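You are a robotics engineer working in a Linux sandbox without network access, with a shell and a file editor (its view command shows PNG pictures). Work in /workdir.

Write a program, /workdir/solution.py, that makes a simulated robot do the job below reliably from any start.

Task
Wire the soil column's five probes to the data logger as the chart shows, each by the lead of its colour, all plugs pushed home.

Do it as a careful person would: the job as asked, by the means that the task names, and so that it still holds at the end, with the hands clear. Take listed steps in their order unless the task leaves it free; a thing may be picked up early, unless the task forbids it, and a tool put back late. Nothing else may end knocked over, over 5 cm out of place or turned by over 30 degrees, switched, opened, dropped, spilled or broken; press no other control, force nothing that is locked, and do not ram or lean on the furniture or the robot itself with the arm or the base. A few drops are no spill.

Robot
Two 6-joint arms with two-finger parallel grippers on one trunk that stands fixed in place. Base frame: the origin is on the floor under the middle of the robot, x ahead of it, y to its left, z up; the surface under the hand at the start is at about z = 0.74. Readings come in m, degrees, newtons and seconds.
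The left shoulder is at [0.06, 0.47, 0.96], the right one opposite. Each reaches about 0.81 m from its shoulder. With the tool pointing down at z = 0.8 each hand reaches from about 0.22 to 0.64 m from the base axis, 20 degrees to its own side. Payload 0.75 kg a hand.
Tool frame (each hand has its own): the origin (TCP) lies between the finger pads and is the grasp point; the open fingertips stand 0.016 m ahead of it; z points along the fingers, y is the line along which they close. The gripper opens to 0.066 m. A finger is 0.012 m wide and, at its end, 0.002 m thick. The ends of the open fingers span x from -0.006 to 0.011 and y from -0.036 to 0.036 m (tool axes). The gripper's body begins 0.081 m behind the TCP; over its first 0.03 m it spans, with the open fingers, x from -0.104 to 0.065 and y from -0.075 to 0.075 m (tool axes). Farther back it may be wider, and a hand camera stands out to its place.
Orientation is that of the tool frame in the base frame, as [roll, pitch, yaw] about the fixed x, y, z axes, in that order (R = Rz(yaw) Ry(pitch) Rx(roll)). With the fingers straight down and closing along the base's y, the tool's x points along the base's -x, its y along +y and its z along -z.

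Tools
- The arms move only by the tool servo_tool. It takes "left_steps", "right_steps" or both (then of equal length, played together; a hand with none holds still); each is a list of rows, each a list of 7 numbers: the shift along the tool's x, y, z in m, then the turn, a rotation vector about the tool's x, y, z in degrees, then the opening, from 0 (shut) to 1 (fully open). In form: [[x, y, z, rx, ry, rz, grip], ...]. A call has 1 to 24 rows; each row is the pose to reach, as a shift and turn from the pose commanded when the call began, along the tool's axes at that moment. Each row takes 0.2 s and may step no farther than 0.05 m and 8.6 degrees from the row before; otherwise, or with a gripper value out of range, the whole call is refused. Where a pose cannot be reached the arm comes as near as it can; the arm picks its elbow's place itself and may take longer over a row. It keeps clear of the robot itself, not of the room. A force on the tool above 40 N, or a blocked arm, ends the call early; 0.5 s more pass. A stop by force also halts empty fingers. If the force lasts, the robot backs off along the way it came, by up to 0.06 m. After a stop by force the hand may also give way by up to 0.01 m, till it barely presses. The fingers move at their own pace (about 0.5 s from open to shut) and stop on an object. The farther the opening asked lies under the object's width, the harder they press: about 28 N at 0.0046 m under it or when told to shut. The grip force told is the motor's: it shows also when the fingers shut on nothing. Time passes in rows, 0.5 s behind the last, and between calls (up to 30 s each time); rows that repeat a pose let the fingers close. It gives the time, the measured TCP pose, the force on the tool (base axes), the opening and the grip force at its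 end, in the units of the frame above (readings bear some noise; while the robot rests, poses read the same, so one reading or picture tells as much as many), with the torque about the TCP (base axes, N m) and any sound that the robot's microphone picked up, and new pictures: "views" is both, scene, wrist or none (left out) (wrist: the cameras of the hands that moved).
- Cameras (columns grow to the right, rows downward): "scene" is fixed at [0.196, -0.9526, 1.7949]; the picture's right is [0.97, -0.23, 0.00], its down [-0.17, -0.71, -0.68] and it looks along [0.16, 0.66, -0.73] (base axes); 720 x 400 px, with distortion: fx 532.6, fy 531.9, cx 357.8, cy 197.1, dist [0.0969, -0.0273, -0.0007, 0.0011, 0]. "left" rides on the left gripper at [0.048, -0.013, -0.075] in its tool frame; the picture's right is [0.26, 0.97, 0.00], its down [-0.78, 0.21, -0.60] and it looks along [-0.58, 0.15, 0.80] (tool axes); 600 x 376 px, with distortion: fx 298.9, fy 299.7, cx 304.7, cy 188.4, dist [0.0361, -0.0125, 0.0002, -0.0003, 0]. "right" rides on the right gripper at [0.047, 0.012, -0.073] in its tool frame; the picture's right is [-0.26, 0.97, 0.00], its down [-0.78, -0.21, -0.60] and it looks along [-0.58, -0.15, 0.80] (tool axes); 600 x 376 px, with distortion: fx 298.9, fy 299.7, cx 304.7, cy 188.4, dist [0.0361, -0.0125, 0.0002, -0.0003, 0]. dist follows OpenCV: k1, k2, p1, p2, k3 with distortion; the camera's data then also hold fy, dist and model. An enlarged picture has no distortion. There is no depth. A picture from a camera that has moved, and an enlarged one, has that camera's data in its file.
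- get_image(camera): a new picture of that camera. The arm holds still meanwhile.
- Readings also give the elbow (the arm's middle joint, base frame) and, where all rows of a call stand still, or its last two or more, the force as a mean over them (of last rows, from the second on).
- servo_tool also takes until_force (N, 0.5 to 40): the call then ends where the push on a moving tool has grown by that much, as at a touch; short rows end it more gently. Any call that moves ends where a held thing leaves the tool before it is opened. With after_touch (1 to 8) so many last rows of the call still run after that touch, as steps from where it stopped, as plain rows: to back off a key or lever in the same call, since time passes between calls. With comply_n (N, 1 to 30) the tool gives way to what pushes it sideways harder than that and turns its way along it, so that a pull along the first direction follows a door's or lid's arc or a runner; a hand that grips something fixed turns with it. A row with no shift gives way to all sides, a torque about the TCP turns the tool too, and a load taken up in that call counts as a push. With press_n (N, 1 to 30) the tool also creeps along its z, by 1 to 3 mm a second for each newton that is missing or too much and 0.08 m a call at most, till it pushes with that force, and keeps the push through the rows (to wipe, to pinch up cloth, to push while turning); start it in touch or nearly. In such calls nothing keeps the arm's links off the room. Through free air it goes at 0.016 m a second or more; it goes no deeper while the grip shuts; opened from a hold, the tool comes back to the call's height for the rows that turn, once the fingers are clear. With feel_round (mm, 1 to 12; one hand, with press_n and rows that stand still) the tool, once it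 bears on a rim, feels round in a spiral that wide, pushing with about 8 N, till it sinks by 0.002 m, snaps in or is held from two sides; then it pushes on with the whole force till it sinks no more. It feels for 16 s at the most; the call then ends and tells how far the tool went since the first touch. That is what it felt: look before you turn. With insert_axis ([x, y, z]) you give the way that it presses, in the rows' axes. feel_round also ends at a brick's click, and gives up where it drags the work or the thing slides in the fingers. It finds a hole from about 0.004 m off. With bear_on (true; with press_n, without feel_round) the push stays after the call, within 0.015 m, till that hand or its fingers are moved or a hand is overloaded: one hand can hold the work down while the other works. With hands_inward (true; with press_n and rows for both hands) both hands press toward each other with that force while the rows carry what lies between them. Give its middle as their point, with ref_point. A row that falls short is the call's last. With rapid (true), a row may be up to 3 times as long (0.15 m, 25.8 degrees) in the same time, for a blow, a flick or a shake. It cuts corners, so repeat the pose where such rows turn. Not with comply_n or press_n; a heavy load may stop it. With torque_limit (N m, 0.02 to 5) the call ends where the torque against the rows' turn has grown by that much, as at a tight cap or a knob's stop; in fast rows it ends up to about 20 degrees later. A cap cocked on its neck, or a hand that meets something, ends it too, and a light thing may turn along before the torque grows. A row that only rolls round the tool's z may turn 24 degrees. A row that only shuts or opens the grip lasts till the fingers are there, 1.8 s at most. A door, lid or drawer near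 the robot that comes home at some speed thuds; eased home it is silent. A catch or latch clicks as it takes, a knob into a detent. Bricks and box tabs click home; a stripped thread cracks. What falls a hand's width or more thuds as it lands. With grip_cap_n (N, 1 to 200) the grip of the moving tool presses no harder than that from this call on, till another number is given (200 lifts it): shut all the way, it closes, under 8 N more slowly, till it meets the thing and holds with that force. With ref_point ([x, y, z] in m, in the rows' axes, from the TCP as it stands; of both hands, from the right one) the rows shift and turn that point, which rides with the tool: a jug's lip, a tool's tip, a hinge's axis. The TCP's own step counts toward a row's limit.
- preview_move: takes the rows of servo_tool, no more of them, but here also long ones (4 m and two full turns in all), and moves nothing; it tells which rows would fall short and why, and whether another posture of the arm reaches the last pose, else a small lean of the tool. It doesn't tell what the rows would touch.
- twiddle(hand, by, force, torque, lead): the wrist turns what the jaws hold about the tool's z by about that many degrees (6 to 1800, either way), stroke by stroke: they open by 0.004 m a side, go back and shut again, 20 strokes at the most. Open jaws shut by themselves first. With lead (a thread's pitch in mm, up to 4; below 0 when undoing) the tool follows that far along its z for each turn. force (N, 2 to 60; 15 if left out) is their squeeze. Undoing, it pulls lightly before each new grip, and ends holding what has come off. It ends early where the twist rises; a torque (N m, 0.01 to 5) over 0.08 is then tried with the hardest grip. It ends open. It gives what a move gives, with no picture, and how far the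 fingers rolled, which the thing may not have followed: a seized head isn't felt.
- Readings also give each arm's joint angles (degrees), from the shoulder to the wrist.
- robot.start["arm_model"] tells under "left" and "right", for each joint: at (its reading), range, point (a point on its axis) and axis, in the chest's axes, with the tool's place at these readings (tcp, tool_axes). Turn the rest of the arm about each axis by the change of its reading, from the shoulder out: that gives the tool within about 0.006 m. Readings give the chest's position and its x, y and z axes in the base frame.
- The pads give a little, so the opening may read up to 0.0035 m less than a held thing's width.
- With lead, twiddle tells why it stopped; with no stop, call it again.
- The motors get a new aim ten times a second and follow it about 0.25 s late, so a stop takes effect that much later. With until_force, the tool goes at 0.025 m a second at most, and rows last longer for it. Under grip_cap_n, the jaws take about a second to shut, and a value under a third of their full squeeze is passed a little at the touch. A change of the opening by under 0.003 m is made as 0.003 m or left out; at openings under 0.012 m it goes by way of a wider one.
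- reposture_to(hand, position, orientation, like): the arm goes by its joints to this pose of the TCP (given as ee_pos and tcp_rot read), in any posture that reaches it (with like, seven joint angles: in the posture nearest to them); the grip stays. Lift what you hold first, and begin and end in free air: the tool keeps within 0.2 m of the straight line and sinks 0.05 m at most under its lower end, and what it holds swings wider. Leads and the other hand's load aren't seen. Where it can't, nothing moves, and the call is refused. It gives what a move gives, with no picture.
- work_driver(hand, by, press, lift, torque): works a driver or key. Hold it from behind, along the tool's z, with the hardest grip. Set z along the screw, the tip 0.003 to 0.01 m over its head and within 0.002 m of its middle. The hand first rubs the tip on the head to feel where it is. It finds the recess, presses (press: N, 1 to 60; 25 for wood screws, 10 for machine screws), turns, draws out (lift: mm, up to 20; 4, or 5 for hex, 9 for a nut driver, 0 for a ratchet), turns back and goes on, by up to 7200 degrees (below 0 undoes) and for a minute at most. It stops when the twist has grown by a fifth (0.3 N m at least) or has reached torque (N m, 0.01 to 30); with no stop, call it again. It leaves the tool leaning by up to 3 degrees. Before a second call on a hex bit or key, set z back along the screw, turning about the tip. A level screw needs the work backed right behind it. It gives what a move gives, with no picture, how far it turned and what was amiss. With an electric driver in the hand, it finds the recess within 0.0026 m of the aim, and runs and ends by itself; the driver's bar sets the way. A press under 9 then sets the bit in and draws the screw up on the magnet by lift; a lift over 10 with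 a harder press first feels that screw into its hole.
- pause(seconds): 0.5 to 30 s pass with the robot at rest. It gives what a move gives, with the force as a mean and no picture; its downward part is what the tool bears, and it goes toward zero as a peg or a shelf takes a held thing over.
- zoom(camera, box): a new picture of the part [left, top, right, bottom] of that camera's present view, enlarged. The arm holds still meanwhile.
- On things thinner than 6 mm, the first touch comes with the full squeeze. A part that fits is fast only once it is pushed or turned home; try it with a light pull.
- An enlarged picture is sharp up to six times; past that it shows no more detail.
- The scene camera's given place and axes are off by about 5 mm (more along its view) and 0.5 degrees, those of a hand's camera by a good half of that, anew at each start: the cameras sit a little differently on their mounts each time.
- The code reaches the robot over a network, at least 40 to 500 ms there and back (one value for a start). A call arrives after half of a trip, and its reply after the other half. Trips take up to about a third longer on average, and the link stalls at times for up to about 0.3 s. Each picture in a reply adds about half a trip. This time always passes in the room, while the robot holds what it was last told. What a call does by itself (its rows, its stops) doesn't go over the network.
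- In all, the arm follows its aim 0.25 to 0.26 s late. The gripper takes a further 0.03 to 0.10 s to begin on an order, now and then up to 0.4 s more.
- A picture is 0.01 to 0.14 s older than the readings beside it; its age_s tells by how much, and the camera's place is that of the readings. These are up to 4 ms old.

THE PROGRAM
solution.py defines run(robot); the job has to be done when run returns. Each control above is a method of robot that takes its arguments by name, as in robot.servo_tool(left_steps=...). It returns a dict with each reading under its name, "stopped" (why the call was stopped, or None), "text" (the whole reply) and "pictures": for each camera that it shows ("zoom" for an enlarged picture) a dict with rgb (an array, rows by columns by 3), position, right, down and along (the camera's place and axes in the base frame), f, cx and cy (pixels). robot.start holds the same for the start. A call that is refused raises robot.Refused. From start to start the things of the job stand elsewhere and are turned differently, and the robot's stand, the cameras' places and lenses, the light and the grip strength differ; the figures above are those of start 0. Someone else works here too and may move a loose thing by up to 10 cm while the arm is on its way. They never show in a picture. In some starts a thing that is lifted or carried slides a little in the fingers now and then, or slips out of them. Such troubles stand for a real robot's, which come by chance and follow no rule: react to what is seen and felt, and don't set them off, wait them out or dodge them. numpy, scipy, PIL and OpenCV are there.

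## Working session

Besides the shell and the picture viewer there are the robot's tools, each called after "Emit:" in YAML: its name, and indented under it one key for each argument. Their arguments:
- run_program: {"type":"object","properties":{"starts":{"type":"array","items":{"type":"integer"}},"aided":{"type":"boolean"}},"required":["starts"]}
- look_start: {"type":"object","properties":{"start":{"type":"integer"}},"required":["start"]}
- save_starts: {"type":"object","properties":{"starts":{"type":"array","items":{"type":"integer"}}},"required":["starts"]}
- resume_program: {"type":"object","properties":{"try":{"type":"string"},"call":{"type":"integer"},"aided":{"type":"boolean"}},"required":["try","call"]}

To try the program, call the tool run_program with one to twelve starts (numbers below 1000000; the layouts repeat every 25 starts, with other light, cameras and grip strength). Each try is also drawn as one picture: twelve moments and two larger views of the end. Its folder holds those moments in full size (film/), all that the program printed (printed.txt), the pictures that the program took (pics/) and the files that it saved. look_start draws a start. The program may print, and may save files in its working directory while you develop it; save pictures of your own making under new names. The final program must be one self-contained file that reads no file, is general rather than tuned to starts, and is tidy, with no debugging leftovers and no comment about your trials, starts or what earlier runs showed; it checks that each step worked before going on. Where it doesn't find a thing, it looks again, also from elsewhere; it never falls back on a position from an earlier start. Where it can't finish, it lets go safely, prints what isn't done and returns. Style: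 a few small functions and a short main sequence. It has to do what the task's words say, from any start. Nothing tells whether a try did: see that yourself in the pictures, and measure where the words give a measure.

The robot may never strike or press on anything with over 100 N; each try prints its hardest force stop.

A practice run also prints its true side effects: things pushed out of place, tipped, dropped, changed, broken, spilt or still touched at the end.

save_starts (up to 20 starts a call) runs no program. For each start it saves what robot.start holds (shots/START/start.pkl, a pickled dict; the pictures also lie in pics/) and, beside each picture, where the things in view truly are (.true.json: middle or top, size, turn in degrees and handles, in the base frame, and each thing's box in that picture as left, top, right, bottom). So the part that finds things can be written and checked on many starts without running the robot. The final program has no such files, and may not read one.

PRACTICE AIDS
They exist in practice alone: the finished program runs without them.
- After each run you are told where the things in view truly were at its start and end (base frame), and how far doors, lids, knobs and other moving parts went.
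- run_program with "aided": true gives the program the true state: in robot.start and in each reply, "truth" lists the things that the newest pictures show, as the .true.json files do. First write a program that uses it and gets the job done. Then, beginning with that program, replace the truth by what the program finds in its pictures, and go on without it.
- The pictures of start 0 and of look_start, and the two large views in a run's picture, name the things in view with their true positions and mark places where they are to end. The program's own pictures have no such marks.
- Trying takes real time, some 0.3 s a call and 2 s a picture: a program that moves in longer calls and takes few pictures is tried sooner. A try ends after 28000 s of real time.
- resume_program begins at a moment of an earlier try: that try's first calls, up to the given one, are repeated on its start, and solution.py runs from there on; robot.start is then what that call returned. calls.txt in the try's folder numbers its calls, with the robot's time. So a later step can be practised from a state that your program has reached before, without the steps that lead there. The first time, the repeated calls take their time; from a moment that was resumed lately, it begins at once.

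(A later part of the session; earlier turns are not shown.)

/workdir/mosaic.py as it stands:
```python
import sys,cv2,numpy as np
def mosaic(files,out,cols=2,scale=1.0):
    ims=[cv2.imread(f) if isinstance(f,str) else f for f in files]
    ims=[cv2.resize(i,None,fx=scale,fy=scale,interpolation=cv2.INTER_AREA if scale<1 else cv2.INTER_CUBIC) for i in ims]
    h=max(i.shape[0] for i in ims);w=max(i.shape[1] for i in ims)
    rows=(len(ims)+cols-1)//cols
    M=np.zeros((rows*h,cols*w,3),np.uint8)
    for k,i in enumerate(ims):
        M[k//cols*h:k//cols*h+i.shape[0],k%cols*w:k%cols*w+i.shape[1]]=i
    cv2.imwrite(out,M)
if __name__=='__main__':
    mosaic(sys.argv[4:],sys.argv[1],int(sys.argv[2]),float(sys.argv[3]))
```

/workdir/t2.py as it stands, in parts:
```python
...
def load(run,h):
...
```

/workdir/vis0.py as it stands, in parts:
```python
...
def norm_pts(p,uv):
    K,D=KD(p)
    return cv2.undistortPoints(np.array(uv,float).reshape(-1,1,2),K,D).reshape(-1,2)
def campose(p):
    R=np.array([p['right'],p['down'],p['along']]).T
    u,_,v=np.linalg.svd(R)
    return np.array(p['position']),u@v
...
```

Emit:
run_program:
  starts: [0,1,9,12,19,24]
  aided: true

```text
start 0: the program crashed; ended at 45 s after 20 calls; force stops 0; side effects: none; picture: runs/007_start0/film.png
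truly, at the start (base frame, m): red lead middle [0.492, -0.068, 0.743]; red plug middle [0.525, 0.294, 0.747], turned 180.0 degrees; red plug middle [0.458, -0.431, 0.747], turned -4.0 degrees; yellow lead middle [0.505, 0.019, 0.744]; yellow plug middle [0.519, 0.382, 0.747], turned -4.0 degrees; yellow plug middle [0.494, -0.345, 0.747], turned 178.0 degrees; green lead middle [0.262, -0.02, 0.743]; green plug middle [0.272, 0.345, 0.747], turned 178.0 degrees; green plug middle [0.253, -0.385, 0.747], turned 173.0 degrees; blue lead middle [0.374, 0.036, 0.743]; blue plug middle [0.368, 0.401, 0.747], turned 164.0 degrees; blue plug middle [0.38, -0.329, 0.747], turned -180.0 degrees; white lead middle [0.304, 0.015, 0.743]; white plug middle [0.312, 0.38, 0.747], turned 4.0 degrees; white plug middle [0.295, -0.35, 0.747], turned 178.0 degrees
truly, at the end (base frame, m): red lead middle [0.492, -0.068, 0.743]; red plug middle [0.525, 0.294, 0.747], turned 180.0 degrees; red plug middle [0.458, -0.431, 0.747], turned -4.0 degrees; yellow lead middle [0.505, 0.019, 0.744]; yellow plug middle [0.519, 0.382, 0.747], turned -4.0 degrees; yellow plug middle [0.494, -0.345, 0.747], turned 178.0 degrees; green lead middle [0.262, -0.02, 0.743]; green plug middle [0.272, 0.345, 0.747], turned 178.0 degrees; green plug middle [0.253, -0.385, 0.747], turned 173.0 degrees; blue lead middle [0.374, 0.036, 0.743]; blue plug middle [0.368, 0.401, 0.747], turned 164.0 degrees; blue plug middle [0.38, -0.329, 0.747], turned -180.0 degrees; white lead middle [0.304, 0.015, 0.743]; white plug middle [0.312, 0.38, 0.747], turned 4.0 degrees; white plug middle [0.295, -0.35, 0.747], turned 178.0 degrees
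Traceback (most recent call last):
  File "solution.py", line 87, in run
    a.move(p,R,step=0.045,views='wrist')
    ~~~~~~^^^^^^^^^^^^^^^^^^^^^^^^^^^^^^
  File "solution.py", line 68, in move
    o=s.robot.servo_tool(**{s.side+'_steps':rows+rows[-1:]*hold},**k)
  File "solution.py", line 14, in g
    o=f(**k); LOG.append((n,k,dict(o)))
Refused: row 1 steps farther than a row can; nothing moved

start 1: the program crashed; ended at 14 s after 8 calls; force stops 0; side effects: none; picture: runs/007_start1/film.png
truly, at the start (base frame, m): red lead middle [0.359, -0.072, 0.743]; red plug middle [0.363, 0.293, 0.747], turned 8.0 degrees; red plug middle [0.354, -0.437, 0.747], turned 0.0 degrees; yellow lead middle [0.49, -0.043, 0.743]; yellow plug middle [0.482, 0.322, 0.747], turned 3.0 degrees; yellow plug middle [0.498, -0.408, 0.747], turned 169.0 degrees; green lead middle [0.284, 0.061, 0.743]; green plug middle [0.286, 0.426, 0.747], turned 179.0 degrees; green plug middle [0.284, -0.304, 0.747], turned 172.0 degrees; blue lead middle [0.431, -0.082, 0.743]; blue plug middle [0.42, 0.283, 0.747], turned 165.0 degrees; blue plug middle [0.442, -0.447, 0.747], turned -179.0 degrees; white lead middle [0.303, -0.077, 0.743]; white plug middle [0.306, 0.288, 0.747], turned 4.0 degrees; white plug middle [0.299, -0.442, 0.747], turned 179.0 degrees
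truly, at the end (base frame, m): red lead middle [0.359, -0.072, 0.743]; red plug middle [0.363, 0.293, 0.747], turned 8.0 degrees; red plug middle [0.354, -0.437, 0.747], turned 0.0 degrees; yellow lead middle [0.49, -0.043, 0.743]; yellow plug middle [0.482, 0.322, 0.747], turned 3.0 degrees; yellow plug middle [0.498, -0.408, 0.747], turned 169.0 degrees; green lead middle [0.284, 0.061, 0.743]; green plug middle [0.286, 0.426, 0.747], turned 179.0 degrees; green plug middle [0.284, -0.304, 0.747], turned 172.0 degrees; blue lead middle [0.431, -0.082, 0.743]; blue plug middle [0.42, 0.283, 0.747], turned 165.0 degrees; blue plug middle [0.442, -0.447, 0.747], turned -179.0 degrees; white lead middle [0.303, -0.077, 0.743]; white plug middle [0.306, 0.288, 0.747], turned 4.0 degrees; white plug middle [0.299, -0.442, 0.747], turned 179.0 degrees
Traceback (most recent call last):
  File "solution.py", line 87, in run
    a.move(p,R,step=0.045,views='wrist')
    ~~~~~~^^^^^^^^^^^^^^^^^^^^^^^^^^^^^^
  File "solution.py", line 68, in move
    o=s.robot.servo_tool(**{s.side+'_steps':rows+rows[-1:]*hold},**k)
  File "solution.py", line 14, in g
    o=f(**k); LOG.append((n,k,dict(o)))
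Refused: row 1 steps farther than a row can; nothing moved

start 9: the program crashed; ended at 31 s after 20 calls; force stops 0; side effects: none; picture: runs/007_start9/film.png
truly, at the start (base frame, m): red lead middle [0.454, 0.02, 0.743]; red plug middle [0.436, 0.384, 0.747], turned 12.0 degrees; red plug middle [0.472, -0.345, 0.747], turned 4.0 degrees; yellow lead middle [0.518, 0.107, 0.743]; yellow plug middle [0.514, 0.472, 0.747], turned 2.0 degrees; yellow plug middle [0.523, -0.258, 0.747], turned 168.0 degrees; green lead middle [0.296, 0.059, 0.743]; green plug middle [0.303, 0.423, 0.747], turned 179.0 degrees; green plug middle [0.29, -0.306, 0.747], turned 173.0 degrees; blue lead middle [0.56, -0.012, 0.743]; blue plug middle [0.54, 0.352, 0.747], turned 166.0 degrees; blue plug middle [0.58, -0.377, 0.747], turned -178.0 degrees; white lead middle [0.383, 0.117, 0.743]; white plug middle [0.386, 0.482, 0.747], turned 4.0 degrees; white plug middle [0.379, -0.248, 0.747], turned 179.0 degrees
truly, at the end (base frame, m): red lead middle [0.454, 0.02, 0.743]; red plug middle [0.472, -0.345, 0.747], turned 4.0 degrees; yellow lead middle [0.518, 0.107, 0.743]; yellow plug middle [0.514, 0.472, 0.747], turned 2.0 degrees; yellow plug middle [0.523, -0.258, 0.747], turned 168.0 degrees; green lead middle [0.296, 0.059, 0.743]; green plug middle [0.303, 0.423, 0.747], turned 179.0 degrees; green plug middle [0.29, -0.306, 0.747], turned 173.0 degrees; blue lead middle [0.56, -0.012, 0.743]; blue plug middle [0.54, 0.352, 0.747], turned 166.0 degrees; blue plug middle [0.58, -0.377, 0.747], turned -178.0 degrees; white lead middle [0.383, 0.117, 0.743]; white plug middle [0.379, -0.248, 0.747], turned 179.0 degrees
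Traceback (most recent call last):
  File "solution.py", line 87, in run
    a.move(p,R,step=0.045,views='wrist')
    ~~~~~~^^^^^^^^^^^^^^^^^^^^^^^^^^^^^^
  File "solution.py", line 68, in move
    o=s.robot.servo_tool(**{s.side+'_steps':rows+rows[-1:]*hold},**k)
  File "solution.py", line 14, in g
    o=f(**k); LOG.append((n,k,dict(o)))
Refused: row 1 steps farther than a row can; nothing moved

start 12: the program ran to its end; ended at 60 s after 22 calls; force stops 0; side effects: none; picture: runs/007_start12/film.png
truly, at the start (base frame, m): red lead middle [0.46, -0.105, 0.743]; red plug middle [0.436, 0.259, 0.747], turned 176.0 degrees; red plug middle [0.478, -0.47, 0.747], turned 4.0 degrees; yellow lead middle [0.521, 0.059, 0.743]; yellow plug middle [0.524, 0.42, 0.747], turned 3.0 degrees; yellow plug middle [0.419, -0.274, 0.747], turned 137.0 degrees; green lead middle [0.374, 0.108, 0.743]; green plug middle [0.422, 0.47, 0.747], turned 172.0 degrees; green plug middle [0.327, -0.254, 0.747], turned 167.0 degrees; blue lead middle [0.556, -0.114, 0.743]; blue plug middle [0.548, 0.248, 0.747], turned 99.0 degrees; blue plug middle [0.553, -0.476, 0.747], turned 178.0 degrees; white lead middle [0.432, -0.054, 0.744]; white plug middle [0.479, 0.301, 0.747], turned -178.0 degrees; white plug middle [0.364, -0.41, 0.747], turned 170.0 degrees
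truly, at the end (base frame, m): red lead middle [0.46, -0.105, 0.743]; red plug middle [0.436, 0.259, 0.747], turned 176.0 degrees; red plug middle [0.478, -0.47, 0.747], turned 4.0 degrees; yellow lead middle [0.521, 0.059, 0.743]; yellow plug middle [0.524, 0.42, 0.747], turned 3.0 degrees; yellow plug middle [0.419, -0.274, 0.747], turned 137.0 degrees; green lead middle [0.374, 0.108, 0.743]; green plug middle [0.422, 0.47, 0.747], turned 172.0 degrees; green plug middle [0.327, -0.254, 0.747], turned 167.0 degrees; blue lead middle [0.556, -0.114, 0.743]; blue plug middle [0.548, 0.248, 0.747], turned 99.0 degrees; blue plug middle [0.553, -0.476, 0.747], turned 178.0 degrees; white lead middle [0.432, -0.054, 0.744]; white plug middle [0.479, 0.301, 0.747], turned -178.0 degrees; white plug middle [0.364, -0.41, 0.747], turned 170.0 degrees

start 19: the program ran to its end; ended at 44 s after 22 calls; force stops 0; side effects: none; picture: runs/007_start19/film.png
truly, at the start (base frame, m): red lead middle [0.43, -0.018, 0.743]; red plug middle [0.404, 0.346, 0.747], turned 21.0 degrees; red plug middle [0.456, -0.382, 0.747], turned 5.0 degrees; yellow lead middle [0.53, 0.114, 0.743]; yellow plug middle [0.557, 0.476, 0.747], turned -6.0 degrees; yellow plug middle [0.497, -0.247, 0.747], turned 13.0 degrees; green lead middle [0.364, 0.165, 0.743]; green plug middle [0.396, 0.527, 0.747], turned 179.0 degrees; green plug middle [0.332, -0.198, 0.747], turned 91.0 degrees; blue lead middle [0.505, 0.175, 0.744]; blue plug middle [0.469, 0.525, 0.747], turned -167.0 degrees; blue plug middle [0.55, -0.15, 0.747], turned -26.0 degrees; white lead middle [0.369, 0.022, 0.744]; white plug middle [0.341, 0.383, 0.747], turned 5.0 degrees; white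 plug middle [0.373, -0.342, 0.747], turned 180.0 degrees
truly, at the end (base frame, m): red lead middle [0.43, -0.018, 0.743]; red plug middle [0.404, 0.346, 0.747], turned 21.0 degrees; red plug middle [0.456, -0.382, 0.747], turned 5.0 degrees; yellow lead middle [0.53, 0.114, 0.743]; yellow plug middle [0.557, 0.476, 0.747], turned -6.0 degrees; yellow plug middle [0.497, -0.247, 0.747], turned 13.0 degrees; green lead middle [0.364, 0.165, 0.743]; green plug middle [0.396, 0.527, 0.747], turned 179.0 degrees; green plug middle [0.332, -0.198, 0.747], turned 91.0 degrees; blue lead middle [0.505, 0.175, 0.744]; blue plug middle [0.469, 0.525, 0.747], turned -167.0 degrees; blue plug middle [0.55, -0.15, 0.747], turned -26.0 degrees; white lead middle [0.369, 0.022, 0.744]; white plug middle [0.341, 0.383, 0.747], turned 5.0 degrees; white plug middle [0.373, -0.342, 0.747], turned 180.0 degrees

start 24: the program crashed; ended at 37 s after 20 calls; force stops 0; side effects: none; picture: runs/007_start24/film.png
truly, at the start (base frame, m): red lead middle [0.456, 0.065, 0.747]; red plug middle [0.491, 0.418, 0.747], turned 5.0 degrees; red plug middle [0.439, -0.293, 0.747], turned 176.0 degrees; yellow lead middle [0.473, 0.107, 0.744]; yellow plug middle [0.462, 0.467, 0.747], turned -2.0 degrees; yellow plug middle [0.478, -0.255, 0.747], turned 178.0 degrees; green lead middle [0.243, 0.012, 0.743]; green plug middle [0.255, 0.376, 0.747], turned 178.0 degrees; green plug middle [0.234, -0.353, 0.747], turned 172.0 degrees; blue lead middle [0.427, 0.22, 0.743]; blue plug middle [0.422, 0.584, 0.747], turned 5.0 degrees; blue plug middle [0.431, -0.145, 0.747], turned -180.0 degrees; white lead middle [0.324, 0.165, 0.743]; white plug middle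 [0.324, 0.53, 0.747], turned 5.0 degrees; white plug middle [0.322, -0.2, 0.747], turned 179.0 degrees
truly, at the end (base frame, m): red lead middle [0.456, 0.065, 0.747]; red plug middle [0.491, 0.418, 0.747], turned 5.0 degrees; red plug middle [0.439, -0.293, 0.747], turned 176.0 degrees; yellow lead middle [0.473, 0.107, 0.744]; yellow plug middle [0.478, -0.255, 0.747], turned 178.0 degrees; green lead middle [0.243, 0.012, 0.743]; green plug middle [0.255, 0.376, 0.747], turned 178.0 degrees; blue lead middle [0.427, 0.22, 0.743]; blue plug middle [0.422, 0.584, 0.747], turned 5.0 degrees; blue plug middle [0.431, -0.145, 0.747], turned -180.0 degrees; white lead middle [0.324, 0.165, 0.743]; white plug middle [0.322, -0.2, 0.747], turned 179.0 degrees
Traceback (most recent call last):
  File "solution.py", line 87, in run
    a.move(p,R,step=0.045,views='wrist')
    ~~~~~~^^^^^^^^^^^^^^^^^^^^^^^^^^^^^^
  File "solution.py", line 68, in move
    o=s.robot.servo_tool(**{s.side+'_steps':rows+rows[-1:]*hold},**k)
  File "solution.py", line 14, in g
    o=f(**k); LOG.append((n,k,dict(o)))
Refused: row 1 steps farther than a row can; nothing moved
```

```bash
cd /workdir; ls runs | tail -6;  d=runs/007_start24; python3 mosaic.py v/a.png 4 0.7 $(ls $d/pics/*.png | tail -n +4 | head -20)
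```

```text
007_start0
007_start1
007_start12
007_start19
007_start24
007_start9
```

View /workdir/v/a.png

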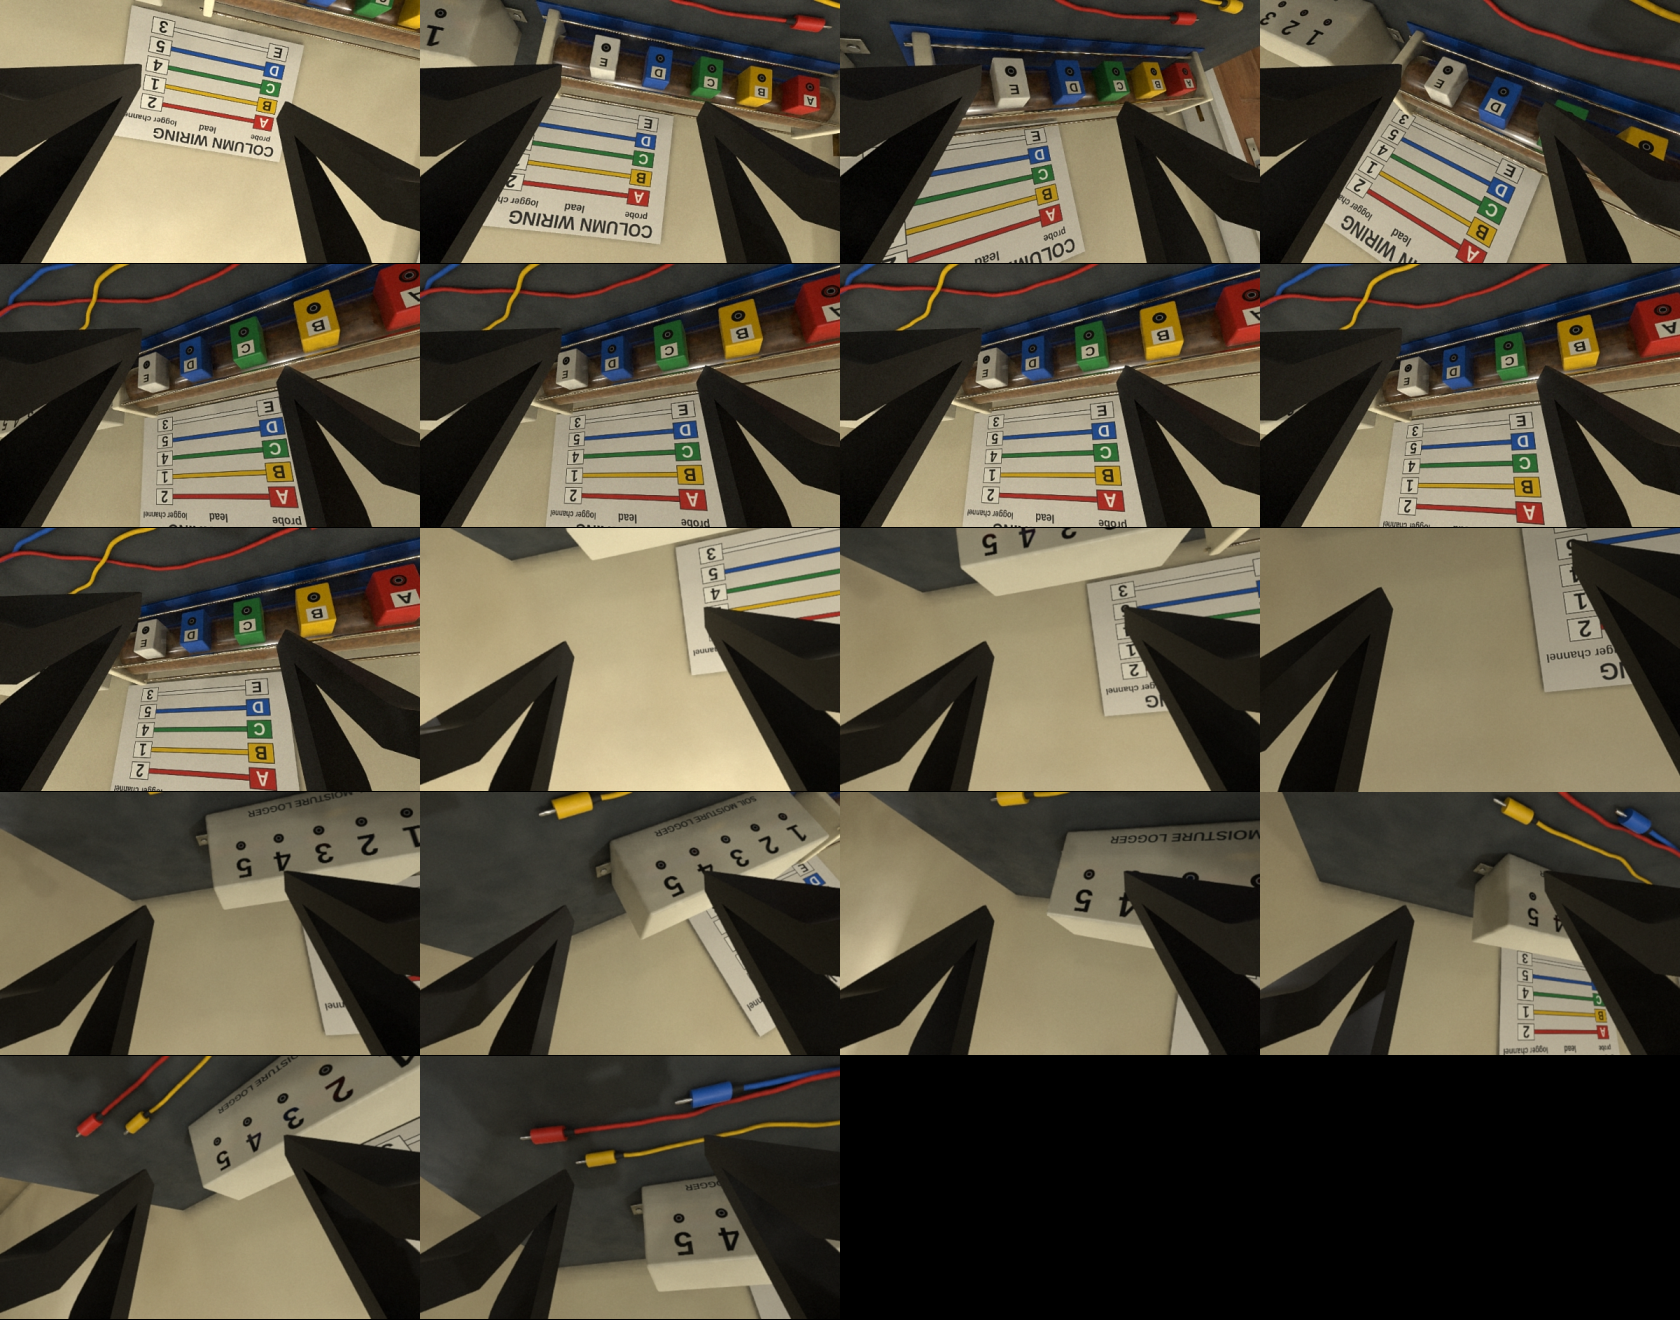

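```bash
cd /workdir; grep -h "" runs/007_start24/out.txt | cut -c1-330 | head -10; grep -h "left to \[0.4  0.15" runs/007_start*/out.txt | cut -c1-250; python3 - <<'E'
import pickle
L=pickle.load(open('runs/007_start24/log.pkl','rb'))
for n,k,o in L[1:9]: print(o['left_joint angles'],o['text'].split('t: ')[0][:400])
E
```

```text
left to [0.36 0.13 1.  ] err [ 0.7  2.  -3.4] [0.5 0.4 0.4] F [ 0.9 -0.6  2.5] w 0.0659 None t 2.7
left to [0.38 0.23 0.92] err [-1.3 -0.6 -1.9] [ 0.2 -0.2 -0.3] F [ 4.6 -6.  -3.3] w 0.0659 None t 4.3
left to [0.42 0.17 0.88] err [-0.9  3.3 -2.3] [ 0.2  0.4 -0. ] F [-4.8  7.4  0.3] w 0.0659 None t 6.2
left to [0.42 0.29 0.88] err [ 2.2 -3.7  0.5] [-0.5  0.1  0.1] F [ 7.  -3.2 -2. ] w 0.0659 None t 9.2
left to [0.42 0.35 0.9 ] err [-2.5  1.3 -1.5] [ 0.1  0.2 -0.2] F [ 6.9 -2.6 -4. ] w 0.0659 None t 11.7
left to [0.4  0.15 0.92] err [ 14.2 193.9 -21.7] [ 18.3  -6.4 -56.4] F [-0.1  1.9 -0.7] w 0.0659 None t 13.0
left to [0.4  0.23 0.86] err [ 13.7 112.5  38.3] [  1.4 -21.5 -31.9] F [-2.9  4.9 -3.1] w 0.0659 None t 14.2
left to [0.34 0.33 0.98] err [ 68.9  13.1 -81. ] [ -5.9 -42.7 -31.6] F [-0.6  0.4 -5.9] w 0.0659 None t 15.4
left to [0.4  0.25 0.97] err [  9.5  92.8 -69.1] [  30.   -40.8 -114.7] F [-1.6 -0.9 -5.6] w 0.0659 None t 16.6
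left to [0.3  0.35 1.05] err [ 105.8   -5.7 -140. ] [ -4.3 -31.7 -28.2] F [-0.6 -0.1 -6.6] w 0.0659 None t 17.8
left to [0.4  0.15 0.92] err [ 1.   1.8 -1. ] [1.  0.1 0.3] F [-3.   5.5 -1.3] w 0.0661 None t 13.7
left to [0.4  0.15 0.92] err [-0.   3.  -0.7] [ 0.6 -0.2  0.3] F [-4.8  7.6 -0.6] w 0.066 None t 12.3
left to [0.4  0.15 0.92] err [ 2.4  2.8 -2.8] [0.6 0.  0.2] F [-2.7  5.6  0.8] w 0.066 None t 15.3
left to [0.4  0.15 0.92] err [ 15.1 188.3 -21.1] [ 14.9  -6.4 -53.1] F [ 0.8 13.4 -4.3] w 0.0661 None t 11.9
left to [0.4  0.15 0.92] err [ 14.2 193.9 -21.7] [ 18.3  -6.4 -56.4] F [-0.1  1.9 -0.7] w 0.0659 None t 13.0
left to [0.4  0.15 0.92] err [ 15.4 195.  -20.6] [ 18.7  -6.6 -56.4] F [0.  1.2 0. ] w 0.0659 None t 10.8
[68.8, 8.3, 0.0, 110.4, -67.4, 59.0, 105.8] 
[52.5, 2.4, 0.0, 127.2, -59.7, 38.1, 97.0] 
[56.8, 30.9, 0.0, 92.5, -47.5, 69.3, 87.0] 
[21.4, 3.9, 0.0, 136.5, -73.7, -11.6, 91.8] 
[17.0, -4.0, 0.0, 136.6, -167.7, -11.7, 147.3] 
[19.0, -4.0, 0.0, 136.6, -174.8, -11.7, 159.8] 
[19.2, -4.0, 0.0, 136.5, -174.9, -11.8, 161.3] 
[19.2, -4.3, 0.0, 135.2, -175.1, -16.7, 162.2] 
```

```bash
cd /workdir; cat > t6.py <<'E'
from vis0 import *
from mosaic import mosaic
import glob
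ims=[];D=[]
for run in sorted(glob.glob('runs/00[57]_*')):
    L=pickle.load(open(run+'/log.pkl','rb'))
    for h,s in (('left',1),('right',-1)):
        V=[(o['pictures'][h],o) for n,k,o in L if h in o.get('pictures',{})]
        if len(V)<5: continue
        g=np.max([v['rgb'].max(2) for v,o in V],axis=0)
        big=cv2.resize(g,None,fx=4,fy=4,interpolation=cv2.INTER_CUBIC)
        m=cv2.morphologyEx((big<115).astype(np.uint8),cv2.MORPH_OPEN,np.ones((3,3)))
        n,lab=cv2.connectedComponents(m);tips=[]
        im=cv2.cvtColor(g,cv2.COLOR_GRAY2BGR)
        for side,(a,b) in ((-1,(0,600)),(1,(1800,2400))):
            l=np.bincount(lab[900:,a:b].ravel())[1:].argmax()+1
            v,u=np.nonzero(lab==l);sc=-v*0.7-side*u*0.7 if side==-s else -v*0.9-side*u*0.42
            k=sc>sc.max()-1.5;t=(np.array([u[k].mean(),v[k].mean()])+0.5)/4-0.5;tips.append(t)
            cv2.circle(im,tuple(np.round(t).astype(int)),3,(0,0,255),1)
        ims.append(im[60:260,150:460])
        p,o=V[0];c,R=campose(p);T=Rot.from_euler('xyz',o[h+'_tcp_rot'],degrees=True).as_matrix()
        c=T.T@(c-o[h+'_ee_pos']);d=np.c_[norm_pts(p,tips),[1,1]]@(T.T@R).T
        D.append((c,d))
        # scale rays so both tips share x,z and lie 0.068 apart
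        t=np.linalg.lstsq(np.c_[-d[0],d[1]],[0,0.068,0],rcond=None)[0]
        print(run,h,np.round(tips,1).ravel(),((c+d[0]*t[0])*1000).round(1),((c+d[1]*t[1])*1000).round(1),o[h+'_width'])
mosaic(ims,'v/a.png',5,1)
E
python3 t6.py
```

```text
runs/005_start0 left [211.6 104.2 393.9 150.4] [  3.1 -34.   25.3] [ 2.7 34.  25.1] 0.0661
runs/005_start0 right [214.2 152.1 396.7 105.8] [  1.1 -35.1  25.9] [ 1.6 32.9 26.1] 0.0661
runs/005_start21 left [197.8  88.9 400.  140.3] [ 10.  -36.6  17.8] [ 9.9 31.4 17.8] 0.066
runs/005_start21 right [212.2 140.9 410.1  91.2] [  9.  -31.9  19.7] [ 9.  36.1 19.7] 0.066
runs/005_start8 left [203.9 112.  395.5 158.1] [  2.8 -35.   18.6] [ 2.7 33.  18.6] 0.066
runs/005_start8 right [213.7 149.5 397.3 103.3] [  3.  -34.6  24.3] [ 3.2 33.4 24.4] 0.066
runs/007_start0 left [211.5 104.4 394.1 150.1] [  3.2 -34.   25.1] [ 2.8 34.  25. ] 0.0661
runs/007_start0 right [214.  151.9 396.2 105.6] [  1.1 -35.3  26.1] [ 1.6 32.7 26.3] 0.0661
runs/007_start1 left [206.8  98.1 399.1 147. ] [  6.1 -34.3  20.7] [ 5.7 33.7 20.5] 0.066
runs/007_start12 left [198.6  99.2 391.3 146.3] [  5.9 -36.9  21.1] [ 6.  31.1 21.2] 0.066
runs/007_start12 right [209.9 150.4 400.2 102.1] [  5.  -34.3  20.8] [ 5.4 33.7 21. ] 0.066
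runs/007_start19 left [209.1  98.4 415.4 150.4] [ 10.2 -32.1  13.4] [10.  35.9 13.3] 0.0661
runs/007_start19 right [209.1 152.9 404.2 104.4] [  5.5 -34.1  18.1] [ 5.7 33.9 18.2] 0.0661
runs/007_start24 left [201.5  92.6 407.3 145. ] [ 10.  -34.7  15.3] [ 9.7 33.3 15.2] 0.0659
runs/007_start24 right [207.5 161.6 405.6 113.4] [  3.7 -34.4  14.9] [ 3.9 33.6 15. ] 0.0659
runs/007_start9 left [199.3  83.1 408.9 138.9] [ 13.3 -35.3  14.9] [12.7 32.7 14.7] 0.0659
runs/007_start9 right [200.9 145.4 399.8  94.3] [  8.9 -35.2  17.4] [ 9.4 32.8 17.6] 0.0659
```

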